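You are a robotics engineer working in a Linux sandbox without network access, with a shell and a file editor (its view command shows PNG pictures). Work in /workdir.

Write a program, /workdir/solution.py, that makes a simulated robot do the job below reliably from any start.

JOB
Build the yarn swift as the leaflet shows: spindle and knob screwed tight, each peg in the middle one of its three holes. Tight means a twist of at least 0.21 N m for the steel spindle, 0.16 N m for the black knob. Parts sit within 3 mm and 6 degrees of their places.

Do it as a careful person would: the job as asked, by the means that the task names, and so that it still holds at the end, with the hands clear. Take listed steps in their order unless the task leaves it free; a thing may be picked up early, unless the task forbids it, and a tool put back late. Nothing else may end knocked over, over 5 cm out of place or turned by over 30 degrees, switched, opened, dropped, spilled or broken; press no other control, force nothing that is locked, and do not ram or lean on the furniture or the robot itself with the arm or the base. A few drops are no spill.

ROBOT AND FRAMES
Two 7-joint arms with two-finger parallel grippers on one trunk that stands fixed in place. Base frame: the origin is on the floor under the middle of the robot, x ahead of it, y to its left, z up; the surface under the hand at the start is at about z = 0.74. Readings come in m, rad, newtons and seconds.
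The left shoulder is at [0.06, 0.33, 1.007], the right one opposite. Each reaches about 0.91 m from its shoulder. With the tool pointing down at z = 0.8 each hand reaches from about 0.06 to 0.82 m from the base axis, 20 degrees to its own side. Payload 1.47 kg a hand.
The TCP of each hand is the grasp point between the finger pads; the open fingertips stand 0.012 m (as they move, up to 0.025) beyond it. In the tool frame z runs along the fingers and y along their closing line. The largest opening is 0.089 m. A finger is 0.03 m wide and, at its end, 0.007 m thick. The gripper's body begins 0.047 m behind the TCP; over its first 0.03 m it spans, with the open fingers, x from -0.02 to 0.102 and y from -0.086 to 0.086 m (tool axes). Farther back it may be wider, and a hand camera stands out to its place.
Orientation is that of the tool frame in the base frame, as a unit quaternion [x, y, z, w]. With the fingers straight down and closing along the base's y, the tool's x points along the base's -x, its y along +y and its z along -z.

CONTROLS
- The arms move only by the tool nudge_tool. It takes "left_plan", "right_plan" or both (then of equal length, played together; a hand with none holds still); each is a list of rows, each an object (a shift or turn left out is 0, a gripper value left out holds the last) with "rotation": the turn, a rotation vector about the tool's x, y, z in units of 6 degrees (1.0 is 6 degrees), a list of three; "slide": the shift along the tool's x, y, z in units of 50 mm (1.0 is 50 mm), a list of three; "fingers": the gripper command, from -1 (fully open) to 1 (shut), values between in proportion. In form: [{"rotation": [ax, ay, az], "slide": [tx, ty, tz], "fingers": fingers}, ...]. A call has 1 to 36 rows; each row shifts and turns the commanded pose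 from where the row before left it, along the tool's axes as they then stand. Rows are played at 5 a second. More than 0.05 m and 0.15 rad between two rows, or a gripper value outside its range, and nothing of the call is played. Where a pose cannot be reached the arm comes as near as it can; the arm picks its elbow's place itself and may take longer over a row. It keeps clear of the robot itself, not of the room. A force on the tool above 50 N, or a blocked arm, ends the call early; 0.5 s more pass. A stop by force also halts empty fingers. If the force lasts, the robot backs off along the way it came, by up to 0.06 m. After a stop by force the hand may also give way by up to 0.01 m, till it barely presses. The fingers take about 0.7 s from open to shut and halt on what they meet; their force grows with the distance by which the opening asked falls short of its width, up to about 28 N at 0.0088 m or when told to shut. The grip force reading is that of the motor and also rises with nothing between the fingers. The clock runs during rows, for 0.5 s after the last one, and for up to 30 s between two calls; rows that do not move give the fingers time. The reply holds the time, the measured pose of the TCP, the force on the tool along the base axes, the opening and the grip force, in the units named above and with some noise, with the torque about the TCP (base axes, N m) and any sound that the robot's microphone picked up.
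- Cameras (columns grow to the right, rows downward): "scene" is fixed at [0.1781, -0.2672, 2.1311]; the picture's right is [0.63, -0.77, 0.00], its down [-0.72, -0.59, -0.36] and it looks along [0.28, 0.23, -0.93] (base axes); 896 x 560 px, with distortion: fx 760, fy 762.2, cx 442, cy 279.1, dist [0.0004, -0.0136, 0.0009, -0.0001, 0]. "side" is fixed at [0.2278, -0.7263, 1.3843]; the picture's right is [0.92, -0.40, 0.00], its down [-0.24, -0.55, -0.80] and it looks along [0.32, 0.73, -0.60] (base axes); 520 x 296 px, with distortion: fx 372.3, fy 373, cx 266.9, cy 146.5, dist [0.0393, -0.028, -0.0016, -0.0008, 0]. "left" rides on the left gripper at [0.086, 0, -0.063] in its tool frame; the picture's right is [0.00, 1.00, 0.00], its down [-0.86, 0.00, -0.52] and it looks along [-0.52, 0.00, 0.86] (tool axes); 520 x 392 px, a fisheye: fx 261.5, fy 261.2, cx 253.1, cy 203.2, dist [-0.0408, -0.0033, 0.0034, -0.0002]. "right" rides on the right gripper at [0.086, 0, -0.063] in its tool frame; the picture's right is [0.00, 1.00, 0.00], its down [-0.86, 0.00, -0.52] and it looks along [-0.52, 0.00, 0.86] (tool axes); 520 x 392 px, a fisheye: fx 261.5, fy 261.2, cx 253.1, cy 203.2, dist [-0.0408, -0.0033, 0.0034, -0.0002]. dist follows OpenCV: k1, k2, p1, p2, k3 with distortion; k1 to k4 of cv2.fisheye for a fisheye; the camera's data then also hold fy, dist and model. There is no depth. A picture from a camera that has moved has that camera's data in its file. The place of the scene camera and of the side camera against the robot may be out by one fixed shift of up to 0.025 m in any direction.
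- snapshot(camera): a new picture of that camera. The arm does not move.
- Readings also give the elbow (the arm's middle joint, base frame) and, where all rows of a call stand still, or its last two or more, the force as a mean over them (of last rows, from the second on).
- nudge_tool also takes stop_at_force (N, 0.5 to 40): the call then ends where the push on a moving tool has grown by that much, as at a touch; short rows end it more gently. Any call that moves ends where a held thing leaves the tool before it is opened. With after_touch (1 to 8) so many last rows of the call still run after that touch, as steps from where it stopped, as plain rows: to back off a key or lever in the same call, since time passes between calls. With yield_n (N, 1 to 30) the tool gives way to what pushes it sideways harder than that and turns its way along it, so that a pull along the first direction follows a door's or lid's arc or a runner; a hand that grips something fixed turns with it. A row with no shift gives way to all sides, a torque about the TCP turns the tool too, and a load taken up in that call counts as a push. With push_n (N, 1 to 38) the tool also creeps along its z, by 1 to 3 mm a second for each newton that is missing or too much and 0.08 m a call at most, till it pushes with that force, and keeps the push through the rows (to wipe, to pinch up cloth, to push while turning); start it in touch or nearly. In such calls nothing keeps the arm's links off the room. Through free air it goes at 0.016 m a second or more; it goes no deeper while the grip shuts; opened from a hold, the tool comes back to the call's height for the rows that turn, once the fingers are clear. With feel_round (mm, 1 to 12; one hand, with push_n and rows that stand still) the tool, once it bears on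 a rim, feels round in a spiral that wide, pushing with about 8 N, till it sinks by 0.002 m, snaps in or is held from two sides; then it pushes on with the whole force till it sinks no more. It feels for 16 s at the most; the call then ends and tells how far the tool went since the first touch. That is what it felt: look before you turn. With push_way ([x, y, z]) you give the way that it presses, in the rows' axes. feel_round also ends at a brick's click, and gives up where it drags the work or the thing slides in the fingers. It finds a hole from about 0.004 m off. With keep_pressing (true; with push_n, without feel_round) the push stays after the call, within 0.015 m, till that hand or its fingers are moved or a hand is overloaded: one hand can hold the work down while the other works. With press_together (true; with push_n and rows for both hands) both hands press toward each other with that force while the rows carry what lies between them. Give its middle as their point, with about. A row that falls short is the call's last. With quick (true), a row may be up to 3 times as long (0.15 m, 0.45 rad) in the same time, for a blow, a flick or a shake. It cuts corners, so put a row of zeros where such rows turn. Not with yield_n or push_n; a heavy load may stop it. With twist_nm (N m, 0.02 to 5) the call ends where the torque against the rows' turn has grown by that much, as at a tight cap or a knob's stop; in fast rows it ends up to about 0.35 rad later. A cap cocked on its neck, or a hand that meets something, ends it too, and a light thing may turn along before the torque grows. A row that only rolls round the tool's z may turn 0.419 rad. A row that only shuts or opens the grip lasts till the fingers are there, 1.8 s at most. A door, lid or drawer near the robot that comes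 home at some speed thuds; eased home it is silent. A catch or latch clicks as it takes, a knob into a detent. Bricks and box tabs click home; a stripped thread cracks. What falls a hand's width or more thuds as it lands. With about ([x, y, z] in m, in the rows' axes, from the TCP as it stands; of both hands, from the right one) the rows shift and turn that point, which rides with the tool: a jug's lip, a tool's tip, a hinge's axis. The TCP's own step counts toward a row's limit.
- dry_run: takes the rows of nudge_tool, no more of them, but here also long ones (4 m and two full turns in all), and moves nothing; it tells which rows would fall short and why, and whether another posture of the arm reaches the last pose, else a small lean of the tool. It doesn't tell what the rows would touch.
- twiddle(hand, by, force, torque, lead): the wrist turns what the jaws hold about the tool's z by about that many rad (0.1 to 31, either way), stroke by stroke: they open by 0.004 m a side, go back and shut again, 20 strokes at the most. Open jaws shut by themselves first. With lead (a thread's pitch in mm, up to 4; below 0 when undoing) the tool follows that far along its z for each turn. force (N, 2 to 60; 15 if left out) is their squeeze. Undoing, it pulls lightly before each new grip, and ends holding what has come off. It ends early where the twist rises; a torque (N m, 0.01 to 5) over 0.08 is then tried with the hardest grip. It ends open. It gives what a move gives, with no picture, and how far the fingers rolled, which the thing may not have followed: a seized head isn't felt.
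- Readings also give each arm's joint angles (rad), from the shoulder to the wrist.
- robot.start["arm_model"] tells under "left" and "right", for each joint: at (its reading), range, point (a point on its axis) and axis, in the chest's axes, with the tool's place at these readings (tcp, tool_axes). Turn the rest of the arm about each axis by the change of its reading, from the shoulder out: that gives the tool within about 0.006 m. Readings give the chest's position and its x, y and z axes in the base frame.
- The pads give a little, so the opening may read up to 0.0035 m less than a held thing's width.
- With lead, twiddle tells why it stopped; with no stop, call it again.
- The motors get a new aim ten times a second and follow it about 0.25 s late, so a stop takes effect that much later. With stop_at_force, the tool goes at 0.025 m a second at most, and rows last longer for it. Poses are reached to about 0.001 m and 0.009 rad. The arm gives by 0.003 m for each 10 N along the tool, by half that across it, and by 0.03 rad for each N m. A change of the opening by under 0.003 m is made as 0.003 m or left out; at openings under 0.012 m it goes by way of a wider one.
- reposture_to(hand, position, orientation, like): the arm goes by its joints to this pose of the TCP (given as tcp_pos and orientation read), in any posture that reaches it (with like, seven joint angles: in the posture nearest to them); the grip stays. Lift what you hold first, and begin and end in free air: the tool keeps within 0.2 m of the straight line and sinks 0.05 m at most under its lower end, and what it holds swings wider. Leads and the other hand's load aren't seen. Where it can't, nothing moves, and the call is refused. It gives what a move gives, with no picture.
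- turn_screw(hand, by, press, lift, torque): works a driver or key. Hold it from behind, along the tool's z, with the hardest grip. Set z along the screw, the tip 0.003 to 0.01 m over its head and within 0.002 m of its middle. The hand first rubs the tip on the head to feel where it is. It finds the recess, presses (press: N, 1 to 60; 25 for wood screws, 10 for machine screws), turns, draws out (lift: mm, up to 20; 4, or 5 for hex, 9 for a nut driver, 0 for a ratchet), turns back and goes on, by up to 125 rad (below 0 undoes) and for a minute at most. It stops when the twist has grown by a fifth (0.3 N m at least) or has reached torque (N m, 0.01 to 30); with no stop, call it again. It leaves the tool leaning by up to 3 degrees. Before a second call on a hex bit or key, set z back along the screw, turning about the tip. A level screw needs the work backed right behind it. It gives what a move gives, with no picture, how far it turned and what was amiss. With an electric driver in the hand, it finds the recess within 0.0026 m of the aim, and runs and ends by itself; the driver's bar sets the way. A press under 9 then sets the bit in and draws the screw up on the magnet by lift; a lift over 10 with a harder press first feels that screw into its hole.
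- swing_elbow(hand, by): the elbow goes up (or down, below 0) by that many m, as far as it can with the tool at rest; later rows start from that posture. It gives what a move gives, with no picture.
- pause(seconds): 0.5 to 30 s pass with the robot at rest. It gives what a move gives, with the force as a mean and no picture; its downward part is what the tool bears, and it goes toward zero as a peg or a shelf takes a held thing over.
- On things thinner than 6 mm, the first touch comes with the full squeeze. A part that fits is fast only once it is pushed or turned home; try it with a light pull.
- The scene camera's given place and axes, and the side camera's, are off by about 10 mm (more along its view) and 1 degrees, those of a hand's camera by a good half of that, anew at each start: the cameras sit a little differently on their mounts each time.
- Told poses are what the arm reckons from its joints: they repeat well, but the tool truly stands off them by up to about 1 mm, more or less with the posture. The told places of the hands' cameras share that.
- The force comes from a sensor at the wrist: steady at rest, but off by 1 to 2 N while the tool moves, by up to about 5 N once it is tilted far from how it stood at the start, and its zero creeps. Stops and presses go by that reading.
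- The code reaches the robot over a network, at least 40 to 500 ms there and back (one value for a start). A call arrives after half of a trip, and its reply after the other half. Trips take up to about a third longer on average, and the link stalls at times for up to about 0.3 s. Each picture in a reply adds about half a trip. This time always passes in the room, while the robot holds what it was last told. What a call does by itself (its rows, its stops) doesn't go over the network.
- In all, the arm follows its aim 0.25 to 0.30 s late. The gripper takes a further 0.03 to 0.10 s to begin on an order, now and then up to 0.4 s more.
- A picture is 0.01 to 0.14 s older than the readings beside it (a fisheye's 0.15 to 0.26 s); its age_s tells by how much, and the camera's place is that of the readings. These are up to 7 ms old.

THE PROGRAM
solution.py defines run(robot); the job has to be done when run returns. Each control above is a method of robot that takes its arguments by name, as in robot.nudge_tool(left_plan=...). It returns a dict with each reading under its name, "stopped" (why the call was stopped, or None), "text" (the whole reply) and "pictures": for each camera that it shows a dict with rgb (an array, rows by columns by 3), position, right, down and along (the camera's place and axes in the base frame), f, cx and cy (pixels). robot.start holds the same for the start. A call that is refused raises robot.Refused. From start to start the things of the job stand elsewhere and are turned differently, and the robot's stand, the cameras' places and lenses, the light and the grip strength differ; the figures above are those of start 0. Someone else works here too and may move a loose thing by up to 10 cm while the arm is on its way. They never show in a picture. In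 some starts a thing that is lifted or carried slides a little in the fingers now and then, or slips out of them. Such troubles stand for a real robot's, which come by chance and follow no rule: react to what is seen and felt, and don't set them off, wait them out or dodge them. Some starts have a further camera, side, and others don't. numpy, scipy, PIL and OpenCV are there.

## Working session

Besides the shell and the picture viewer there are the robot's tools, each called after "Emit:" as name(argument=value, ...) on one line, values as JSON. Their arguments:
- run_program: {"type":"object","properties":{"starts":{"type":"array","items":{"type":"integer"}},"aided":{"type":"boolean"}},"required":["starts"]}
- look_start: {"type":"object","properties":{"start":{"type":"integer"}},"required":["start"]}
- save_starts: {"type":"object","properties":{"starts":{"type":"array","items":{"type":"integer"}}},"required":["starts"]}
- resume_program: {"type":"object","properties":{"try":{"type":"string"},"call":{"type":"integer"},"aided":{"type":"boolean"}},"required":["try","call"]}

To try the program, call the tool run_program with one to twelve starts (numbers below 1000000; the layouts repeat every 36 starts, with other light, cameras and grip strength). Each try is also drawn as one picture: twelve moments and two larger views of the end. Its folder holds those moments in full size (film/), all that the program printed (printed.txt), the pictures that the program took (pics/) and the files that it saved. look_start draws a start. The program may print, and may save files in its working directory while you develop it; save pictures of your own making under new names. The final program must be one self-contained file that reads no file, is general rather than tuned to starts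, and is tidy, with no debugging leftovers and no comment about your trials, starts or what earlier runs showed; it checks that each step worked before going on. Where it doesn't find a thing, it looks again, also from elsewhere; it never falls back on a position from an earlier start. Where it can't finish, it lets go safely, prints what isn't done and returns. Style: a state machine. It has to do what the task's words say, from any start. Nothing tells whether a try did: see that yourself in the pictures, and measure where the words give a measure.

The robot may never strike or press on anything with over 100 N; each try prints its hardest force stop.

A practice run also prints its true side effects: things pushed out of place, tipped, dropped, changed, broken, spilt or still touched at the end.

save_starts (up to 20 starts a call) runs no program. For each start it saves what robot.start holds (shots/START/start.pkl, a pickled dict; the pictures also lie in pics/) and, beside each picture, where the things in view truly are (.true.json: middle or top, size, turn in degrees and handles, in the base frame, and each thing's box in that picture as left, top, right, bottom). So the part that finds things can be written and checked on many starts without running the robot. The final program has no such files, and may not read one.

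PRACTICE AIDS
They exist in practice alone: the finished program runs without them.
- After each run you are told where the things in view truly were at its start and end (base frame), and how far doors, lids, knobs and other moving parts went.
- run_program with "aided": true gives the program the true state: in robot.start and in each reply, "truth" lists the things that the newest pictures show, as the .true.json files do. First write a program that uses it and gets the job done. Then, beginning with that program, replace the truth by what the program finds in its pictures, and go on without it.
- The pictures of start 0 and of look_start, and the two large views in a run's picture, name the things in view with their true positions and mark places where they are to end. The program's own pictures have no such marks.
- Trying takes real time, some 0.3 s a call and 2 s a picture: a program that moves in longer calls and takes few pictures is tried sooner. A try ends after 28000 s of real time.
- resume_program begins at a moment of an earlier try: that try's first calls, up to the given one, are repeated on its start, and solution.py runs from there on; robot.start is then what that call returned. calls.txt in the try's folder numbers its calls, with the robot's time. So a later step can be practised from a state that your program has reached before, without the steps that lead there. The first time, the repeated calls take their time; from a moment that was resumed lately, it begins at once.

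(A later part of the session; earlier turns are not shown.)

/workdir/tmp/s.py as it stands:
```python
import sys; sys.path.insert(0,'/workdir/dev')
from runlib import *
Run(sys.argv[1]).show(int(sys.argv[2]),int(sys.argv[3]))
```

Emit:
run_program(starts=[28,29,35,36,47,48,58,61,67,69,43,39], aided=true)

```text
start 28: the program ran to its end; ended at 1749 s after 727 calls; force stops 0; side effects: none; picture: runs/033_start28/film.png
truly, at the start (base frame, m): beech foot middle [0.685, 0.12, 0.753], turned -86.0 degrees; walnut foot middle [0.8, -0.228, 0.753], turned -167.0 degrees; beech arm middle [0.391, 0.241, 0.749], turned -89.0 degrees; walnut arm middle [0.609, -0.037, 0.749], turned 7.0 degrees; wooden spacer middle [0.611, -0.179, 0.753], turned -146.0 degrees; brass bearing ring middle [0.423, -0.173, 0.744], turned -76.0 degrees; brass bearing ring middle [0.734, -0.109, 0.744], turned 108.0 degrees; wooden peg middle [0.607, 0.326, 0.798], turned 106.0 degrees; wooden peg middle [0.621, 0.278, 0.798], turned 106.0 degrees; wooden peg middle [0.655, 0.339, 0.798], turned 106.0 degrees; wooden peg middle [0.669, 0.291, 0.798], turned 106.0 degrees; steel spindle middle [0.788, 0.315, 0.751], turned 44.0 degrees; black knob middle [0.719, -0.313, 0.75], turned 4.0 degrees; starched round mat middle [0.675, 0.67, 0.788], turned -79.0 degrees; drying stand middle [0.675, 0.67, 0.763], turned 90.0 degrees
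truly, at the end (base frame, m): beech foot middle [0.574, -0.015, 0.753], turned 44.0 degrees; walnut foot middle [0.574, -0.015, 0.753], turned -44.0 degrees; beech arm middle [0.574, -0.014, 0.825], turned -90.0 degrees; walnut arm middle [0.574, -0.014, 0.825], turned 0.0 degrees; wooden spacer middle [0.574, -0.015, 0.795], turned -142.0 degrees; brass bearing ring middle [0.575, -0.015, 0.838], turned -75.0 degrees; brass bearing ring middle [0.574, -0.015, 0.812], turned 105.0 degrees; wooden peg middle [0.574, -0.125, 0.866], turned -136.0 degrees; wooden peg middle [0.575, 0.096, 0.866], turned 89.0 degrees; wooden peg middle [0.685, -0.015, 0.866], turned -31.0 degrees; wooden peg middle [0.464, -0.014, 0.866], turned -166.0 degrees; steel spindle middle [0.574, -0.015, 0.799], turned -151.0 degrees; black knob middle [0.574, -0.015, 0.853], turned 126.0 degrees; peg block middle [0.662, 0.315, 0.753], turned -74.0 degrees; starched round mat middle [0.675, 0.67, 0.788], turned -79.0 degrees
spindle: its thread has not caught
spindle: the swift is not where it was
spindle: the spindle does not come to rest on the table there
spindle: the spindle does not come to rest on the table there
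spindle: the spindle does not come to rest on the table there
spindle: reposture_to was refused: it found no way there; nothing moved
spindle: the spindle does not come to rest on the table there
spindle: the spindle does not come to rest on the table there
spindle: the spindle does not come to rest on the table there
spindle: the spindle does not come to rest on the table there
spindle: the swift is not where it was
spindle: the spindle is not where it was
spindle: tightened with 0.29 N m
knob: its thread has not caught
knob: its thread has not caught
knob: its thread has not caught
knob: tightened with 0.29 N m
The swift is built.
calls 727 real 2889

start 29: the program ran to its end; ended at 1122 s after 487 calls; force stops 0; side effects: none; picture: runs/033_start29/film.png
truly, at the start (base frame, m): beech foot middle [0.398, 0.236, 0.753], turned 112.0 degrees; walnut foot middle [0.603, 0.07, 0.753], turned 104.0 degrees; beech arm middle [0.488, 0.334, 0.749], turned -88.0 degrees; walnut arm middle [0.415, -0.076, 0.749], turned 127.0 degrees; wooden spacer middle [0.602, -0.093, 0.753], turned 156.0 degrees; brass bearing ring middle [0.748, -0.191, 0.744], turned -124.0 degrees; brass bearing ring middle [0.603, -0.224, 0.744], turned 59.0 degrees; wooden peg middle [0.563, 0.407, 0.798], turned 100.0 degrees; wooden peg middle [0.572, 0.358, 0.798], turned 100.0 degrees; wooden peg middle [0.613, 0.416, 0.798], turned 100.0 degrees; wooden peg middle [0.622, 0.367, 0.798], turned 100.0 degrees; steel spindle middle [0.79, 0.366, 0.751], turned 81.0 degrees; black knob middle [0.487, -0.254, 0.75], turned -129.0 degrees; peg block middle [0.617, 0.391, 0.753], turned -80.0 degrees
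truly, at the end (base frame, m): beech foot middle [0.49, -0.009, 0.753], turned 11.0 degrees; walnut foot middle [0.49, -0.009, 0.753], turned 102.0 degrees; beech arm middle [0.489, -0.009, 0.825], turned 59.0 degrees; walnut arm middle [0.489, -0.009, 0.825], turned 148.0 degrees; wooden spacer middle [0.49, -0.009, 0.795], turned 122.0 degrees; brass bearing ring middle [0.49, -0.009, 0.838], turned -141.0 degrees; brass bearing ring middle [0.49, -0.009, 0.812], turned -60.0 degrees; wooden peg middle [0.582, -0.068, 0.866], turned -103.0 degrees; wooden peg middle [0.397, 0.05, 0.866], turned 132.0 degrees; wooden peg middle [0.546, 0.086, 0.866], turned -1.0 degrees; wooden peg middle [0.432, -0.103, 0.866], turned -121.0 degrees; steel spindle middle [0.49, -0.009, 0.799], turned -26.0 degrees; black knob middle [0.49, -0.009, 0.853], turned -119.0 degrees; peg block middle [0.617, 0.391, 0.753], turned -80.0 degrees; starched round mat middle [0.625, 0.72, 0.788], turned -79.0 degrees
spindle: tightened with 0.29 N m
knob: tightened with 0.29 N m
The swift is built.
calls 487 real 2098

start 35: the program ran to its end; ended at 1197 s after 498 calls; force stops 0; side effects: none; picture: runs/033_start35/film.png
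truly, at the start (base frame, m): beech foot middle [0.665, 0.094, 0.753], turned -95.0 degrees; walnut foot middle [0.737, -0.013, 0.753], turned -96.0 degrees; beech arm middle [0.334, 0.186, 0.749], turned -58.0 degrees; walnut arm middle [0.519, -0.126, 0.749], turned -4.0 degrees; wooden spacer middle [0.737, -0.256, 0.753], turned -19.0 degrees; brass bearing ring middle [0.747, 0.166, 0.744], turned 4.0 degrees; brass bearing ring middle [0.592, -0.062, 0.744], turned -70.0 degrees; wooden peg middle [0.573, 0.337, 0.798], turned 115.0 degrees; wooden peg middle [0.594, 0.291, 0.798], turned 115.0 degrees; wooden peg middle [0.619, 0.358, 0.798], turned 115.0 degrees; wooden peg middle [0.64, 0.312, 0.798], turned 115.0 degrees; steel spindle middle [0.831, 0.29, 0.751], turned -118.0 degrees; black knob middle [0.676, -0.263, 0.75], turned -142.0 degrees; peg block middle [0.629, 0.335, 0.753], turned -65.0 degrees
truly, at the end (base frame, m): beech foot middle [0.447, -0.099, 0.753], turned -163.0 degrees; walnut foot middle [0.447, -0.099, 0.753], turned 108.0 degrees; beech arm middle [0.447, -0.099, 0.825], turned -118.0 degrees; walnut arm middle [0.447, -0.099, 0.825], turned -27.0 degrees; wooden spacer middle [0.447, -0.1, 0.795], turned -39.0 degrees; brass bearing ring middle [0.447, -0.099, 0.838], turned -10.0 degrees; brass bearing ring middle [0.447, -0.099, 0.812], turned -118.0 degrees; wooden peg middle [0.396, -0.196, 0.866], turned -178.0 degrees; wooden peg middle [0.349, -0.048, 0.866], turned 108.0 degrees; wooden peg middle [0.499, -0.002, 0.866], turned 2.0 degrees; wooden peg middle [0.546, -0.149, 0.866], turned -43.0 degrees; steel spindle middle [0.447, -0.099, 0.799], turned -60.0 degrees; black knob middle [0.447, -0.099, 0.853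], turned -65.0 degrees; peg block middle [0.629, 0.335, 0.753], turned -65.0 degrees; starched round mat middle [0.625, 0.67, 0.788], turned -79.0 degrees; drying stand middle [0.625, 0.67, 0.763], turned 90.0 degrees
spindle: tightened with 0.29 N m
knob: tightened with 0.29 N m
The swift is built.
calls 498 real 2220

start 36: the program ran to its end; ended at 1131 s after 461 calls; force stops 0; side effects: none; picture: runs/033_start36/film.png
truly, at the start (base frame, m): beech foot middle [0.536, 0.083, 0.753], turned 84.0 degrees; walnut foot middle [0.576, -0.118, 0.753], turned -43.0 degrees; beech arm middle [0.453, 0.344, 0.749], turned 92.0 degrees; walnut arm middle [0.359, 0.085, 0.749], turned -82.0 degrees; wooden spacer middle [0.446, -0.134, 0.753], turned 60.0 degrees; brass bearing ring middle [0.67, -0.304, 0.744], turned -159.0 degrees; brass bearing ring middle [0.713, 0.011, 0.744], turned -55.0 degrees; wooden peg middle [0.563, 0.324, 0.798], turned 67.0 degrees; wooden peg middle [0.544, 0.278, 0.798], turned 67.0 degrees; wooden peg middle [0.61, 0.304, 0.798], turned 67.0 degrees; wooden peg middle [0.59, 0.258, 0.798], turned 67.0 degrees; steel spindle middle [0.765, 0.212, 0.751], turned -73.0 degrees; black knob middle [0.608, -0.398, 0.75], turned 164.0 degrees; peg block middle [0.6, 0.281, 0.753], turned -113.0 degrees
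truly, at the end (base frame, m): beech foot middle [0.499, 0.039, 0.753], turned 100.0 degrees; walnut foot middle [0.499, 0.039, 0.753], turned 11.0 degrees; beech arm middle [0.499, 0.039, 0.825], turned 145.0 degrees; walnut arm middle [0.499, 0.039, 0.825], turned -125.0 degrees; wooden spacer middle [0.499, 0.039, 0.795], turned 52.0 degrees; brass bearing ring middle [0.499, 0.039, 0.838], turned -131.0 degrees; brass bearing ring middle [0.499, 0.039, 0.812], turned -81.0 degrees; wooden peg middle [0.562, 0.129, 0.866], turned -5.0 degrees; wooden peg middle [0.435, -0.051, 0.866], turned 130.0 degrees; wooden peg middle [0.589, -0.024, 0.866], turned -96.0 degrees; wooden peg middle [0.408, 0.102, 0.866], turned 54.0 degrees; steel spindle middle [0.499, 0.039, 0.799], turned -88.0 degrees; black knob middle [0.499, 0.039, 0.853], turned -158.0 degrees; peg block middle [0.599, 0.282, 0.753], turned -113.0 degrees; starched round mat middle [0.625, 0.62, 0.788], turned -79.0 degrees; drying stand middle [0.625, 0.62, 0.763], turned 90.0 degrees
spindle: tightened with 0.29 N m
knob: tightened with 0.29 N m
The swift is built.
calls 461 real 2006

start 47: the program ran to its end; ended at 1392 s after 554 calls; force stops 0; side effects: none; picture: runs/033_start47/film.png
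truly, at the start (base frame, m): beech foot middle [0.715, -0.003, 0.753], turned -104.0 degrees; walnut foot middle [0.602, 0.029, 0.753], turned 97.0 degrees; beech arm middle [0.423, 0.231, 0.749], turned -92.0 degrees; walnut arm middle [0.37, -0.153, 0.749], turned 67.0 degrees; wooden spacer middle [0.509, -0.093, 0.753], turned 6.0 degrees; brass bearing ring middle [0.73, -0.323, 0.744], turned 176.0 degrees; brass bearing ring middle [0.589, -0.179, 0.744], turned 125.0 degrees; wooden peg middle [0.565, 0.254, 0.798], turned 88.0 degrees; wooden peg middle [0.563, 0.204, 0.798], turned 88.0 degrees; wooden peg middle [0.615, 0.252, 0.798], turned 88.0 degrees; wooden peg middle [0.613, 0.202, 0.798], turned 88.0 degrees; steel spindle middle [0.719, 0.208, 0.751], turned 28.0 degrees; black knob middle [0.556, -0.358, 0.75], turned -168.0 degrees; peg block middle [0.614, 0.227, 0.753], turned -92.0 degrees
truly, at the end (base frame, m): beech foot middle [0.53, -0.057, 0.753], turned -130.0 degrees; walnut foot middle [0.53, -0.057, 0.753], turned 141.0 degrees; beech arm middle [0.53, -0.057, 0.825], turned -85.0 degrees; walnut arm middle [0.53, -0.057, 0.825], turned 4.0 degrees; wooden spacer middle [0.53, -0.057, 0.795], turned 142.0 degrees; brass bearing ring middle [0.53, -0.057, 0.838], turned -157.0 degrees; brass bearing ring middle [0.53, -0.057, 0.812], turned 40.0 degrees; wooden peg middle [0.638, -0.049, 0.866], turned -55.0 degrees; wooden peg middle [0.421, -0.065, 0.866], turned 80.0 degrees; wooden peg middle [0.52, 0.052, 0.866], turned 36.0 degrees; wooden peg middle [0.541, -0.167, 0.866], turned -100.0 degrees; steel spindle middle [0.53, -0.057, 0.799], turned -29.0 degrees; black knob middle [0.53, -0.057, 0.853], turned -135.0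 degrees; starched round mat middle [0.625, 0.62, 0.788], turned -79.0 degrees; drying stand middle [0.625, 0.62, 0.763], turned 90.0 degrees; peg block middle [0.614, 0.227, 0.753], turned -92.0 degrees
beech foot: the spacer is not where it was
beech foot: stopped in row 4 (right hand): the held thing left the tool; the commanded pose is now the measured one
walnut foot: stopped in row 4 (left hand): the held thing left the tool; the commanded pose is now the measured one
spindle: tightened with 0.29 N m
spacer: stopped in row 5 (right hand): the held thing left the tool; the commanded pose is now the measured one
knob: tightened with 0.29 N m
The swift is built.
calls 554 real 2428

start 48: the program ran to its end; ended at 1148 s after 498 calls; force stops 0; side effects: none; picture: runs/033_start48/film.png
truly, at the start (base frame, m): beech foot middle [0.588, 0.072, 0.753], turned 74.0 degrees; walnut foot middle [0.622, -0.183, 0.753], turned 167.0 degrees; beech arm middle [0.489, 0.268, 0.749], turned -84.0 degrees; walnut arm middle [0.377, 0.095, 0.749], turned 79.0 degrees; wooden spacer middle [0.612, -0.288, 0.753], turned 122.0 degrees; brass bearing ring middle [0.674, -0.025, 0.744], turned -128.0 degrees; brass bearing ring middle [0.732, -0.308, 0.744], turned -172.0 degrees; wooden peg middle [0.603, 0.321, 0.798], turned 75.0 degrees; wooden peg middle [0.59, 0.272, 0.798], turned 75.0 degrees; wooden peg middle [0.651, 0.308, 0.798], turned 75.0 degrees; wooden peg middle [0.638, 0.259, 0.798], turned 75.0 degrees; steel spindle middle [0.725, 0.238, 0.799], turned 92.0 degrees; black knob middle [0.871, -0.21, 0.75], turned 19.0 degrees; peg block middle [0.645, 0.284, 0.753], turned -105.0 degrees
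truly, at the end (base frame, m): beech foot middle [0.522, -0.036, 0.753], turned -44.0 degrees; walnut foot middle [0.522, -0.036, 0.753], turned -133.0 degrees; beech arm middle [0.522, -0.035, 0.825], turned 3.0 degrees; walnut arm middle [0.522, -0.035, 0.825], turned 92.0 degrees; wooden spacer middle [0.522, -0.036, 0.795], turned 146.0 degrees; brass bearing ring middle [0.522, -0.036, 0.838], turned 174.0 degrees; wooden peg middle [0.526, -0.146, 0.866], turned -163.0 degrees; wooden peg middle [0.519, 0.075, 0.866], turned -13.0 degrees; wooden peg middle [0.633, -0.028, 0.866], turned -71.0 degrees; wooden peg middle [0.412, -0.042, 0.866], turned 53.0 degrees; steel spindle middle [0.522, -0.036, 0.799], turned 15.0 degrees; black knob middle [0.522, -0.036, 0.853], turned 54.0 degrees; starched round mat middle [0.625, 0.62, 0.788], turned -79.0 degrees; peg block middle [0.644, 0.284, 0.753], turned -105.0 degrees
spindle: tightened with 0.29 N m
knob: tightened with 0.29 N m
The swift is built.
calls 498 real 2113

start 58: the program ran to its end; ended at 1095 s after 469 calls; force stops 0; side effects: none; picture: runs/033_start58/film.png
truly, at the start (base frame, m): beech foot middle [0.642, 0.11, 0.753], turned -60.0 degrees; walnut foot middle [0.643, -0.083, 0.753], turned -9.0 degrees; beech arm middle [0.451, 0.375, 0.749], turned -81.0 degrees; walnut arm middle [0.487, -0.073, 0.749], turned -87.0 degrees; wooden spacer middle [0.552, -0.162, 0.753], turned -92.0 degrees; brass bearing ring middle [0.375, 0.11, 0.744], turned 8.0 degrees; brass bearing ring middle [0.835, -0.186, 0.744], turned 116.0 degrees; wooden peg middle [0.602, 0.328, 0.798], turned 104.0 degrees; wooden peg middle [0.614, 0.28, 0.798], turned 104.0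 degrees; wooden peg middle [0.65, 0.341, 0.798], turned 104.0 degrees; wooden peg middle [0.662, 0.292, 0.798], turned 104.0 degrees; steel spindle middle [0.731, 0.281, 0.799], turned 109.0 degrees; black knob middle [0.624, -0.227, 0.75], turned 155.0 degrees; peg block middle [0.656, 0.316, 0.753], turned -76.0 degrees
truly, at the end (base frame, m): beech foot middle [0.504, 0.0, 0.753], turned -156.0 degrees; walnut foot middle [0.504, 0.0, 0.753], turned -64.0 degrees; beech arm middle [0.503, 0.0, 0.825], turned -109.0 degrees; walnut arm middle [0.503, 0.0, 0.825], turned -20.0 degrees; wooden spacer middle [0.504, 0.0, 0.795], turned -107.0 degrees; brass bearing ring middle [0.504, 0.0, 0.812], turned -35.0 degrees; brass bearing ring middle [0.504, 0.0, 0.838], turned 140.0 degrees; wooden peg middle [0.607, -0.038, 0.866], turned -65.0 degrees; wooden peg middle [0.4, 0.038, 0.866], turned 145.0 degrees; wooden peg middle [0.538, 0.105, 0.866], turned 26.0 degrees; wooden peg middle [0.468, -0.104, 0.866], turned -127.0 degrees; steel spindle middle [0.504, 0.0, 0.799], turned -81.0 degrees; black knob middle [0.504, 0.0, 0.853], turned -112.0 degrees; peg block middle [0.656, 0.317, 0.753], turned -76.0 degrees; starched round mat middle [0.625, 0.72, 0.788], turned -79.0 degrees
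walnut foot: the walnut foot is not where it was
spindle: tightened with 0.29 N m
knob: tightened with 0.29 N m
The swift is built.
calls 469 real 2054

start 61: the program ran to its end; ended at 1184 s after 523 calls; force stops 0; side effects: none; picture: runs/033_start61/film.png
truly, at the start (base frame, m): beech foot middle [0.613, -0.049, 0.753], turned 136.0 degrees; walnut foot middle [0.643, -0.191, 0.753], turned 5.0 degrees; beech arm middle [0.467, 0.192, 0.749], turned -82.0 degrees; walnut arm middle [0.426, -0.201, 0.749], turned 100.0 degrees; wooden spacer middle [0.716, -0.358, 0.753], turned 2.0 degrees; brass bearing ring middle [0.642, 0.079, 0.744], turned 149.0 degrees; brass bearing ring middle [0.662, -0.294, 0.744], turned -46.0 degrees; wooden peg middle [0.586, 0.207, 0.798], turned 120.0 degrees; wooden peg middle [0.611, 0.163, 0.798], turned 119.0 degrees; wooden peg middle [0.63, 0.231, 0.798], turned 119.0 degrees; wooden peg middle [0.654, 0.188, 0.798], turned 119.0 degrees; steel spindle middle [0.679, 0.306, 0.751], turned 101.0 degrees; black knob middle [0.741, -0.277, 0.75], turned 121.0 degrees; starched round mat middle [0.625, 0.57, 0.788], turned -79.0 degrees; drying stand middle [0.625, 0.57, 0.763], turned 90.0 degrees
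truly, at the end (base frame, m): beech foot middle [0.522, -0.121, 0.753], turned -151.0 degrees; walnut foot middle [0.522, -0.121, 0.753], turned -59.0 degrees; beech arm middle [0.522, -0.121, 0.825], turned -104.0 degrees; walnut arm middle [0.522, -0.121, 0.825], turned -15.0 degrees; wooden spacer middle [0.522, -0.121, 0.795], turned -2.0 degrees; brass bearing ring middle [0.523, -0.121, 0.812], turned 143.0 degrees; brass bearing ring middle [0.522, -0.121, 0.838], turned 43.0 degrees; wooden peg middle [0.496, -0.228, 0.866], turned -119.0 degrees; wooden peg middle [0.416, -0.092, 0.866], turned 150.0 degrees; wooden peg middle [0.548, -0.015, 0.866], turned 61.0 degrees; wooden peg middle [0.628, -0.15, 0.866], turned 30.0 degrees; steel spindle middle [0.522, -0.121, 0.799], turned -66.0 degrees; black knob middle [0.522, -0.121, 0.853], turned -143.0 degrees; starched round mat middle [0.625, 0.57, 0.788], turned -79.0 degrees; drying stand middle [0.625, 0.57, 0.763], turned 90.0 degrees; peg block middle [0.642, 0.21, 0.753], turned -60.0 degrees
beech foot: stopped in row 4 (right hand): the held thing left the tool; the commanded pose is now the measured one
beech foot: stopped in row 14 (right hand): the held thing left the tool; the commanded pose is now the measured one
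spindle: tightened with 0.29 N m
knob: tightened with 0.29 N m
The swift is built.
calls 523 real 2110

start 67: the program ran to its end; ended at 447 s after 199 calls; force stops 0; side effects: sw spindle is still touched; picture: runs/033_start67/film.png
truly, at the start (base frame, m): beech foot middle [0.645, -0.02, 0.753], turned -90.0 degrees; walnut foot middle [0.713, -0.166, 0.753], turned 91.0 degrees; beech arm middle [0.424, 0.027, 0.749], turned 19.0 degrees; walnut arm middle [0.38, -0.217, 0.749], turned 70.0 degrees; wooden spacer middle [0.768, -0.337, 0.753], turned -130.0 degrees; brass bearing ring middle [0.708, -0.004, 0.744], turned -145.0 degrees; brass bearing ring middle [0.627, -0.274, 0.744], turned -119.0 degrees; wooden peg middle [0.487, 0.187, 0.798], turned 95.0 degrees; wooden peg middle [0.491, 0.137, 0.798], turned 95.0 degrees; wooden peg middle [0.537, 0.191, 0.798], turned 95.0 degrees; wooden peg middle [0.541, 0.141, 0.798], turned 95.0 degrees; steel spindle middle [0.755, 0.187, 0.751], turned 48.0 degrees; black knob middle [0.534, -0.308, 0.75], turned -90.0 degrees; peg block middle [0.539, 0.166, 0.753], turned -85.0 degrees
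truly, at the end (base frame, m): beech foot middle [0.383, -0.441, 0.932], turned -14.0 degrees; walnut foot middle [0.382, -0.44, 0.932], turned 76.0 degrees; beech arm middle [0.423, 0.027, 0.749], turned 18.0 degrees; walnut arm middle [0.337, 0.192, 0.749], turned 60.0 degrees; wooden spacer middle [0.768, -0.337, 0.753], turned -130.0 degrees; brass bearing ring middle [0.708, -0.004, 0.744], turned -145.0 degrees; brass bearing ring middle [0.627, -0.274, 0.744], turned -119.0 degrees; wooden peg middle [0.487, 0.187, 0.798], turned 95.0 degrees; wooden peg middle [0.491, 0.137, 0.798], turned 95.0 degrees; wooden peg middle [0.537, 0.191, 0.798], turned 95.0 degrees; wooden peg middle [0.541, 0.141, 0.798], turned 95.0 degrees; steel spindle middle [0.38, -0.44, 0.984], turned 90.0 degrees; black knob middle [0.534, -0.308, 0.75], turned -90.0 degrees; starched round mat middle [0.625, 0.57, 0.788], turned -79.0 degrees; peg block middle [0.539, 0.166, 0.753], turned -85.0 degrees
spindle: its thread has not caught
spindle: the swift is not where it was
spindle: the spindle does not come to rest on the table there
spindle: the spindle does not come to rest on the table there
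spindle: the spindle does not come to rest on the table there
spindle: reposture_to was refused: it found no way there; nothing moved
spindle: reposture_to was refused: it found no way there; nothing moved
spindle: reposture_to was refused: it found no way there; nothing moved
spindle: reposture_to was refused: it found no way there; nothing moved
spindle: reposture_to was refused: it found no way there; nothing moved
spindle: reposture_to was refused: it found no way there; nothing moved
spindle: reposture_to was refused: it found no way there; nothing moved
spindle: reposture_to was refused: it found no way there; nothing moved
while letting go: reposture_to was refused: it found no way there; nothing moved
Not done: spindle not fitted; spacer not fitted; lower ring not fitted; beech arm not fitted; walnut arm not fitted; upper ring not fitted; knob not fitted; peg 1 not fitted; peg 2 not fitted; peg 3 not fitted; peg 4 not fitted; the finished swift not found again
calls 199 real 780

start 69: the program ran to its end; ended at 1317 s after 590 calls; force stops 0; side effects: none; picture: runs/033_start69/film.png
truly, at the start (base frame, m): beech foot middle [0.628, 0.109, 0.753], turned 146.0 degrees; walnut foot middle [0.645, -0.154, 0.753], turned -4.0 degrees; beech arm middle [0.409, 0.047, 0.749], turned 82.0 degrees; walnut arm middle [0.484, -0.127, 0.749], turned -92.0 degrees; wooden spacer middle [0.779, -0.263, 0.753], turned 146.0 degrees; brass bearing ring middle [0.587, -0.093, 0.744], turned -162.0 degrees; brass bearing ring middle [0.635, 0.001, 0.744], turned -163.0 degrees; wooden peg middle [0.634, 0.297, 0.798], turned 93.0 degrees; wooden peg middle [0.637, 0.247, 0.798], turned 93.0 degrees; wooden peg middle [0.684, 0.299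, 0.798], turned 93.0 degrees; wooden peg middle [0.686, 0.249, 0.798], turned 93.0 degrees; steel spindle middle [0.746, 0.225, 0.799], turned -95.0 degrees; black knob middle [0.624, -0.249, 0.75], turned 92.0 degrees; peg block middle [0.685, 0.274, 0.753], turned -87.0 degrees; starched round mat middle [0.625, 0.62, 0.788], turned -79.0 degrees
truly, at the end (base frame, m): beech foot middle [0.554, -0.029, 0.753], turned 110.0 degrees; walnut foot middle [0.554, -0.029, 0.753], turned 21.0 degrees; beech arm middle [0.554, -0.029, 0.825], turned 156.0 degrees; walnut arm middle [0.554, -0.029, 0.825], turned -114.0 degrees; wooden spacer middle [0.554, -0.029, 0.795], turned 167.0 degrees; brass bearing ring middle [0.554, -0.028, 0.812], turned 79.0 degrees; brass bearing ring middle [0.554, -0.029, 0.838], turned -153.0 degrees; wooden peg middle [0.654, -0.074, 0.866], turned -131.0 degrees; wooden peg middle [0.453, 0.016, 0.866], turned 140.0 degrees; wooden peg middle [0.599, 0.072, 0.866], turned 6.0 degrees; wooden peg middle [0.509, -0.129, 0.866], turned -115.0 degrees; steel spindle middle [0.554, -0.029, 0.799], turned -178.0 degrees; black knob middle [0.554, -0.029, 0.853], turned 162.0 degrees; starched round mat middle [0.625, 0.62, 0.788], turned -79.0 degrees; peg block middle [0.685, 0.274, 0.753], turned -87.0 degrees
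spindle: tightened with 0.29 N m
knob: tightened with 0.29 N m
peg 3: the peg 3 is not at its place
The swift is built.
calls 590 real 2374

start 43: the program ran to its end; ended at 1767 s after 743 calls; force stops 0; side effects: none; picture: runs/033_start43/film.png
truly, at the start (base frame, m): beech foot middle [0.693, 0.115, 0.753], turned -124.0 degrees; walnut foot middle [0.653, -0.032, 0.753], turned 179.0 degrees; beech arm middle [0.434, 0.173, 0.749], turned 121.0 degrees; walnut arm middle [0.439, -0.164, 0.749], turned -113.0 degrees; wooden spacer middle [0.691, -0.215, 0.753], turned -32.0 degrees; brass bearing ring middle [0.699, -0.27, 0.744], turned 111.0 degrees; brass bearing ring middle [0.74, -0.161, 0.744], turned -74.0 degrees; wooden peg middle [0.617, 0.334, 0.798], turned 97.0 degrees; wooden peg middle [0.623, 0.285, 0.798], turned 97.0 degrees; wooden peg middle [0.666, 0.34, 0.798], turned 97.0 degrees; wooden peg middle [0.672, 0.291, 0.798], turned 97.0 degrees; steel spindle middle [0.753, 0.354, 0.799], turned 54.0 degrees; black knob middle [0.795, -0.06, 0.75], turned -139.0 degrees; starched round mat middle [0.675, 0.67, 0.788], turned -79.0 degrees; drying stand middle [0.675, 0.67, 0.763], turned 90.0 degrees
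truly, at the end (base frame, m): beech foot middle [0.512, -0.115, 0.753], turned 129.0 degrees; walnut foot middle [0.512, -0.115, 0.753], turned -140.0 degrees; beech arm middle [0.512, -0.115, 0.825], turned -65.0 degrees; walnut arm middle [0.512, -0.115, 0.825], turned 26.0 degrees; wooden spacer middle [0.512, -0.115, 0.795], turned -11.0 degrees; brass bearing ring middle [0.512, -0.115, 0.838], turned -165.0 degrees; brass bearing ring middle [0.512, -0.115, 0.812], turned -103.0 degrees; wooden peg middle [0.611, -0.067, 0.866], turned -34.0 degrees; wooden peg middle [0.414, -0.163, 0.866], turned -169.0 degrees; wooden peg middle [0.516, -0.04, 0.76], turned -135.0 degrees; wooden peg middle [0.559, -0.215, 0.866], turned -64.0 degrees; steel spindle middle [0.512, -0.115, 0.799], turned -109.0 degrees; black knob middle [0.512, -0.115, 0.853], turned -54.0 degrees; peg block middle [0.669, 0.315, 0.753], turned -83.0 degrees; starched round mat middle [0.675, 0.67, 0.788], turned -79.0 degrees
spindle: tightened with 0.24 N m
knob: tightened with 0.29 N m
peg 3: the peg 3 is not at its place
peg 3: the fingers did not close on the part
peg 3: stopped in row 2 (left hand): the held thing left the tool; the commanded pose is now the measured one
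peg 3: the peg 3 is not at its place
peg 3: stopped in row 5 (right hand): the held thing left the tool; the commanded pose is now the measured one
peg 3: the peg 3 is not at its place
peg 3: there is no way to grip the peg
peg 3: there is no way to grip the peg
peg 3: there is no way to grip the peg
peg 3: there is no way to grip the peg
peg 3: there is no way to grip the peg
peg 3: there is no way to grip the peg
peg 3: there is no way to grip the peg
Not done: peg 3 not fitted
calls 743 real 2994

start 39: the program ran to its end; ended at 1273 s after 468 calls; force stops 0; side effects: none; picture: runs/033_start39/film.png
truly, at the start (base frame, m): beech foot middle [0.607, 0.022, 0.753], turned 148.0 degrees; walnut foot middle [0.621, -0.109, 0.753], turned 14.0 degrees; beech arm middle [0.423, 0.133, 0.749], turned -83.0 degrees; walnut arm middle [0.56, -0.288, 0.749], turned 174.0 degrees; wooden spacer middle [0.733, -0.193, 0.753], turned 168.0 degrees; brass bearing ring middle [0.671, -0.389, 0.744], turned 9.0 degrees; brass bearing ring middle [0.383, -0.108, 0.744], turned -80.0 degrees; wooden peg middle [0.621, 0.239, 0.798], turned 104.0 degrees; wooden peg middle [0.633, 0.191, 0.798], turned 104.0 degrees; wooden peg middle [0.67, 0.251, 0.798], turned 104.0 degrees; wooden peg middle [0.682, 0.202, 0.798], turned 104.0 degrees; steel spindle middle [0.833, 0.262, 0.751], turned -58.0 degrees; black knob middle [0.758, 0.006, 0.75], turned -108.0 degrees; starched round mat middle [0.675, 0.57, 0.788], turned -79.0 degrees; drying stand middle [0.675, 0.57, 0.763], turned 90.0 degrees
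truly, at the end (base frame, m): beech foot middle [0.508, -0.03, 0.753], turned 174.0 degrees; walnut foot middle [0.508, -0.03, 0.753], turned -95.0 degrees; beech arm middle [0.507, -0.03, 0.825], turned -139.0 degrees; walnut arm middle [0.507, -0.03, 0.825], turned 130.0 degrees; wooden spacer middle [0.507, -0.03, 0.795], turned 119.0 degrees; brass bearing ring middle [0.508, -0.03, 0.838], turned 24.0 degrees; brass bearing ring middle [0.508, -0.03, 0.812], turned -154.0 degrees; wooden peg middle [0.578, -0.114, 0.866], turned -95.0 degrees; wooden peg middle [0.436, 0.054, 0.866], turned 130.0 degrees; wooden peg middle [0.589, 0.042, 0.866], turned -4.0 degrees; wooden peg middle [0.425, -0.103, 0.866], turned -154.0 degrees; steel spindle middle [0.508, -0.03, 0.799], turned -78.0 degrees; black knob middle [0.508, -0.03, 0.853], turned -87.0 degrees; starched round mat middle [0.675, 0.57, 0.788], turned -79.0 degrees; drying stand middle [0.675, 0.57, 0.763], turned 90.0 degrees
spindle: tightened with 0.26 N m
knob: tightened with 0.29 N m
The swift is built.
calls 468 real 2250
```

```bash
cd /workdir; for d in runs/033_*; do echo -n "$d: "; grep -B2 " pull " $d/notes.txt | grep -E "gap|stroke|pull" | cut -d' ' -f5- | tr '\n' ';' ; echo; done; python3 tmp/s.py 033_start67 $(awk '/SCREW spindle/{print $1; exit}' runs/033_start67/notes.txt) 95 | head -12 | cut -c1-260; grep -v tightened tmp/stress1.txt | tr ';' '\n' | grep -v "^ *$" | grep -v "^ *[0-9]* ok [0-9]*$" | head -30; grep -c ok tmp/stress1.txt
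```

```text
runs/033_start28: stroke 4.56 [-0.20 -0.11 -0.72] [0.90 0.20 3.1];pull False 7.60 -0.30;stroke 4.53 [-1.5 -1.0 -0.78] [0.0 -2.0 2.1];pull True -0.10 -0.30;stroke 4.55 [-0.17 0.44 0.02] [1.0 -1.1 3.0];pull False 8.00 -0.30;stroke 4.56 [0.17 0.22 0.25] [0.90 -0.80 3.5];pull False 7.50 -0.80;stroke 4.56 [-0.39 1.2 0.18] [0.70 -1.0 1.6];pull False 7.40 0.20;stroke 4.66 [-0.42 0.30 -3.0] [-1.0 -0.40 3.7];pull True 0.00 0.10;
runs/033_start29: stroke 4.74 [0.58 1.1 -0.94] [0.30 0.0 0.40];pull True 0.00 0.10;stroke 4.53 [-1.6 1.4 -3.5] [-1.9 -1.0 3.4];pull True 0.10 0.20;
runs/033_start35: stroke 4.58 [-2.0 -2.7 -0.87] [0.50 0.10 -0.20];pull True 0.00 0.10;stroke 4.51 [-0.17 -0.02 -3.1] [-1.9 1.9 3.2];pull True -0.10 -0.10;
runs/033_start36: stroke 4.70 [-0.84 -0.23 -0.83] [-0.90 0.0 2.8];pull True 0.00 0.50;stroke 4.74 [-0.88 -0.24 -3.2] [-1.8 -0.60 2.6];pull True 0.00 -0.10;
runs/033_start39: stroke 4.56 [0.11 0.86 -2.0] [-0.70 -0.60 2.5];pull True -0.10 -0.30;stroke 4.66 [0.99 -1.2 -2.7] [1.6 -1.1 1.5];pull True 0.40 -0.50;
runs/033_start43: stroke 4.62 [-0.95 -0.68 4.4] [0.60 0.20 0.80];pull True 0.00 0.30;stroke 4.67 [-1.6 0.12 -3.0] [-0.60 1.6 2.4];pull True 0.00 0.00;
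runs/033_start47: stroke 4.57 [-0.98 -0.79 -1.5] [0.60 0.40 1.1];pull True 0.00 0.20;stroke 4.64 [-0.23 0.37 -3.0] [-0.40 -0.50 2.4];pull True 0.00 0.00;
runs/033_start48: stroke 4.50 [0.10 0.29 -1.7] [-0.30 0.20 2.4];pull True 0.00 0.00;stroke 4.56 [-0.51 1.4 -3.0] [-1.8 -0.40 3.4];pull True 0.00 0.80;
runs/033_start58: stroke 4.73 [0.65 1.0 -0.96] [0.10 0.80 0.20];pull True -0.10 -0.70;stroke 4.52 [-0.50 1.1 -3.3] [-0.80 1.4 2.4];pull True 0.00 -0.20;
runs/033_start61: stroke 4.68 [0.66 1.2 -1.8] [-0.90 0.20 2.2];pull True 0.10 -1.70;stroke 4.56 [-0.49 -0.51 -1.4] [-1.2 -1.2 2.9];pull True 0.00 0.70;
runs/033_start67: stroke 4.68 [0.16 -0.40 -1.6] [0.10 0.0 2.8];pull False 7.90 -0.20;
runs/033_start69: stroke 4.72 [2.9 -0.70 -3.7] [0.70 0.50 2.0];pull True 0.00 0.40;stroke 4.57 [-1.3 -0.38 -3.5] [-2.7 -1.6 2.8];pull True 0.00 0.00;
93 nudge r 20 {'stop_at_force': 3.0} t215.0 [521.9 -99.4 850.8] F [0.2, 0.3, -0.1] M [-0.05, -0.02, 0.01] w8.0 stopped in row 19 (right hand): the force on the tool changed by as much as was asked; the commanded pose now lies on the row's line, as far along as
94 nudge r 34 {'push_n': 3, 'twist_nm': 0.13} t222.4 [521.9 -99.6 849.9] F [0.1, 0.0, 2.8] M [-0.04, -0.03, 0.02] w8.0 
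95 nudge r 14 {'stop_at_force': 1.8} t226.6 [522.2 -98.5 857.8] F [0.0, 0.0, -0.5] M [-0.01, 0.0, 0.0] w8.0 
 Traceback (most recent call last):
  File "/workdir/dev/plansim.py", line 58, in <module>
    for n in map(int,sys.argv[1:]): simulate(n)
                                    ~~~~~~~~^^^
  File "/workdir/dev/plansim.py", line 46, in simulate
    b=Sim(Fake(n))
 b.out=[]
 b.parked=set(HANDS)
 b.rig.look=lambda h:None
 b.rig.readings=dict(b.rig.readings,stopped=None)
          ~~~~^^^
  File "/workdir/dev/plansim.py", line 22, in __init__
    def __init__(s,n): s.start=TR.start(n)
                               ~~~~~~~~^^^
  File "/workdir/dev/truth.py", line 8, in start
    def start(s): return pickle.load(open(f'/workdir/shots/{s}/start.pkl','rb'))
                                     ~~~~^^^^^^^^^^^^^^^^^^^^^^^^^^^^^^^^^^^^^^
FileNotFoundError: [Errno 2] No such file or directory: '/workdir/shots/100/start.pkl'
37
```

```bash
cd /workdir; awk '/FETCH peg 3/{p=1} p{print; n++} n>150{exit}' runs/033_start43/notes.txt | grep -v -E "cross|swift|missing \[\]" | cut -c1-190; echo; awk '/FETCH peg 3/{p=1} p{print; n++} n>50{exit}' runs/033_start69/notes.txt | grep -v -E "cross|swift|missing \[\]" | cut -c1-190
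```

```text
424 t=1010 FETCH peg 3
   424 plan left left 1.59 0.00 1.07 44.00
   426 sight block [0.23 0.33 -0.00] 1.00 157
   428 grip 14.00 22.90 [0.20 0.70 -0.50]
429 t=1023 MOUNT peg 3
   433 grip 28.10 22.90 [0.30 -0.30 0.10]
   435 slid? 0.87 8 10 0.97 11 12
   435 load 1 [-1.2 -0.07 -0.01] [0.08 -0.15 0.00] 0.87 8
   435 aim beech arm [0.29 -0.08 -0.00] 0.95 87
   440 gap 13.10 [0.30 0.80 0.10]
   446 gap 13.40 [0.10 0.70 0.30]
   449 gap 13.10 [0.50 0.40 -0.10]
   452 gap 12.60 [0.70 0.10 0.40]
   455 gap 12.70 [0.20 0.70 0.50]
   458 gap 12.10 [0.10 0.50 0.0]
   461 gap 11.40 [0.30 0.70 0.10]
461 t=1076 PRESS peg 3
   462 !! heard: thud
   464 touch -6.20
   466 press 12 [0.69 -0.49 -4.7] -2.60 [0.20 0.50 -0.50] [-0.20 -1.0 1.8]
   469 touch -5.90
471 t=1096 CHECK peg 3
   472   ERR peg [-78.2 -38.5 111.9] tilt 89 0.00
   472 check peg 3 [0.14 0.26 0.00] 0.03 1 28
   472 MISHAP the peg 3 is not at its place
472 t=1096 RECOVER peg 3
476 t=1108 SEARCH peg 3
   482 find peg [542.8 22.9 747.5] 88.80 0.97
482 t=1125 FETCH peg 3
   482 plan right left 4.44 0.67 1.06 36.00
   484 sight peg [0.97 -0.70 -0.00] 0.90 84
   486 grip 14.00 22.80 [0.20 -0.30 0.0]
487 t=1139 HAND_OVER peg 3
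   491 slid? 0.83 110 121 0.86 112 121
   491 load 2 [0.50 0.10 -1.0] [0.32 0.22 -0.00] 0.83 110
   494 grip 16.50 22.80 [-0.40 0.50 -0.90]
   495 MISHAP the fingers did not close on the part
495 t=1158 RECOVER peg 3
500 t=1173 SEARCH peg 3
   508 find peg [354.1 4.6 747.5] 88.80 0.87
508 t=1196 FETCH peg 3
   508 plan right left 6.07 0.67 1.06 44.00
   510 sight peg [0.45 -0.31 0.00] 0.94 85
   513 grip 14.00 23.20 [0.0 -0.40 0.10]
514 t=1212 HAND_OVER peg 3
   518 slid? 0.83 105 116 0.89 110 117
   518 load 2 [0.31 0.24 -1.5] [0.40 -0.20 0.00] 0.83 105
   523 grip 15.90 22.80 [0.70 0.40 -0.10]
   526 slid? 0.58 69 88 0.58 69 88
   526 load 2 [-0.53 0.57 -0.54] [0.02 -0.88 -0.00] 0.58 69
527 t=1240 MOUNT peg 3
   531 grip 28.10 23.10 [0.30 -0.80 0.10]
   533 slid? 0.68 21 27 0.73 21 25
   533 load 1 [0.45 -0.37 0.02] [0.15 0.07 -0.00] 0.68 21
   533 aim beech arm [0.31 -0.04 -0.00] 0.93 97
   538 gap 13.72 [0.40 0.70 0.20]
   543 gap 14.42 [0.90 0.40 0.10]
   546 gap 14.52 [0.60 0.30 0.30]
   549 gap 14.12 [0.50 0.60 0.50]
   552 gap 13.92 [0.80 0.70 0.20]
   555 gap 14.02 [0.10 1.1 0.20]
   558 gap 12.82 [0.90 0.90 0.10]
   561 gap 12.42 [0.70 0.50 0.20]
   564 gap 11.92 [1.0 0.50 0.40]
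564 t=1300 PRESS peg 3
   565 !! heard: thud
   567 touch -6.20
   569 !! stopped in row 2 (left hand): the held thing left the tool; the commanded pose is now the measured one
   569 MISHAP stopped in row 2 (left hand): the held thing left the tool; the commanded pose is now the measured one
569 t=1309 RECOVER peg 3
573 t=1321 SEARCH peg 3
   579   ERR peg [-61.1 16.8 121.7] tilt 106 0.00
   579 check peg 3 [-0.91 -0.61 -4.2] 0.00 1 176
   579 MISHAP the peg 3 is not at its place
579 t=1338 RECOVER peg 3
581 t=1346 SEARCH peg 3
   587 rivals [None, None, None, (array([531., -35., 763.]), 101, np.float64(0.92), 65)]
   587 find peg [530.5 -35.0 763.4] 100.90 0.92
587 t=1362 FETCH peg 3
   587 regrasp peg right 12.14 3.00 [0.44 0.10]
   589   ERR peg [0.14 0.99 4.4] tilt 106 100.90
   589 sight peg [-4.7 3.6 0.00] 0.73 55
   591 grip 13.50 22.80 [-0.30 -0.70 0.40]
   593 !! stopped in row 5 (right hand): the held thing left the tool; the commanded pose is now the measured one
   593 MISHAP stopped in row 5 (right hand): the held thing left the tool; the commanded pose is now the measured one
593 t=1380 RECOVER peg 3
595 t=1388 SEARCH peg 3
   602 find peg [663.5 206.0 747.5] 88.80 0.95
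602 t=1408 FETCH peg 3
   602 regrasp peg left 3.25 0.67 [0.47 0.12]
   606 sight peg [-1.7 -0.37 -0.00] 1.00 81
   608 grip 13.50 23.20 [0.30 0.90 -0.10]
   611 load 1 [-0.32 0.08 -0.01] [-0.08 -0.11 -0.00] 1.00 37
   613 put -0.34
614 t=1441 FETCH peg 3
   614 plan right left 1.85 0.67 1.06 44.00
   617 sight peg [0.32 -3.4 -0.00] 0.89 82
   620 grip 14.00 23.10 [0.0 -0.20 -0.20]
621 t=1461 HAND_OVER peg 3
   625 slid? 0.84 107 120 0.89 112 122
   625 load 2 [0.90 0.08 -0.96] [0.41 0.21 -0.00] 0.84 107
   630 grip 15.90 23.00 [0.80 1.0 -0.80]
   633 slid? 0.56 67 85 0.60 68 87
   633 load 2 [0.02 0.34 -0.41] [0.04 -0.81 0.00] 0.56 67
634 t=1486 MOUNT peg 3
   638 grip 28.10 23.30 [0.40 0.30 0.0]
   640 slid? 0.67 21 27 0.86 23 27
   640 load 1 [-0.12 -0.31 -0.02] [-0.13 0.31 0.00] 0.67 21
   640 aim beech arm [-0.12 0.33 -0.00] 0.95 99
   643 gap 14.32 [0.20 0.80 0.50]
   649 gap 14.12 [0.30 0.70 0.20]
   652 gap 14.42 [0.50 0.60 0.60]
   655 gap 13.82 [0.60 0.60 0.50]
   658 gap 14.02 [0.60 0.70 0.40]
   661 gap 12.92 [0.30 1.5 0.20]
   664 gap 12.32 [0.60 0.60 0.40]
664 t=1536 PRESS peg 3
   665 !! heard: thud
   667 touch -5.80
   669 press 12 [-0.99 0.22 -3.7] -2.00 [0.10 0.90 -0.40] [0.80 -0.90 1.5]
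   672 touch -5.80
674 t=1557 CHECK peg 3

382 t=882 FETCH peg 3
   382 plan left left 1.53 0.00 1.03 44.00
   384 sight block [0.20 0.42 -0.00] 0.98 104
   387 grip 13.90 28.10 [0.20 0.90 0.30]
388 t=895 MOUNT peg 3
   392 grip 27.90 28.10 [-0.30 0.10 -0.30]
   394 slid? 0.78 7 8 1.00 8 8
   394 load 1 [-0.90 -0.01 -0.01] [0.05 -0.12 0.00] 0.78 7
   394 aim beech arm [-0.50 0.01 -0.00] 0.99 90
   399 gap 13.20 [0.30 1.1 1.4]
   405 gap 13.20 [0.60 0.80 1.2]
   408 gap 13.70 [0.50 1.0 0.70]
   411 gap 12.80 [0.80 0.50 1.0]
   414 gap 13.20 [0.50 0.60 1.1]
   417 gap 13.30 [0.10 1.2 0.90]
   420 gap 12.90 [0.60 1.3 1.0]
   423 gap 12.60 [0.20 0.70 0.60]
   426 gap 12.00 [0.40 0.60 1.0]
   429 gap 11.30 [0.40 0.90 0.80]
429 t=960 PRESS peg 3
   432 touch -5.90
   434 press 12 [0.15 -0.09 -3.6] -1.70 [0.50 1.1 0.10] [-0.40 -0.20 1.3]
   437 touch -6.20
439 t=980 CHECK peg 3
   440   ERR peg [-104.2 6.4 111.5] tilt 89 0.00
   440 check peg 3 [-0.04 -0.06 -0.00] 0.05 2 26
   440 MISHAP the peg 3 is not at its place
440 t=980 RECOVER peg 3
444 t=992 SEARCH peg 3
   452 find peg [609.8 67.5 747.5] 88.80 0.88
452 t=1018 FETCH peg 3
   452 regrasp peg left 6.07 2.50 [0.36 0.23]
   455 sight peg [0.33 0.24 -0.00] 0.97 82
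   458 grip 16.40 27.90 [0.10 1.0 0.20]
   461 load 1 [0.33 0.03 0.02] [0.01 0.48 -0.00] 1.00 48
   463 put -0.08
464 t=1054 FETCH peg 3
   464 plan right left 1.76 0.67 1.03 44.00
   467 sight peg [-1.9 0.49 -0.00] 0.92 78
   469 grip 13.60 28.00 [-0.60 0.10 -0.80]
470 t=1072 HAND_OVER peg 3
```

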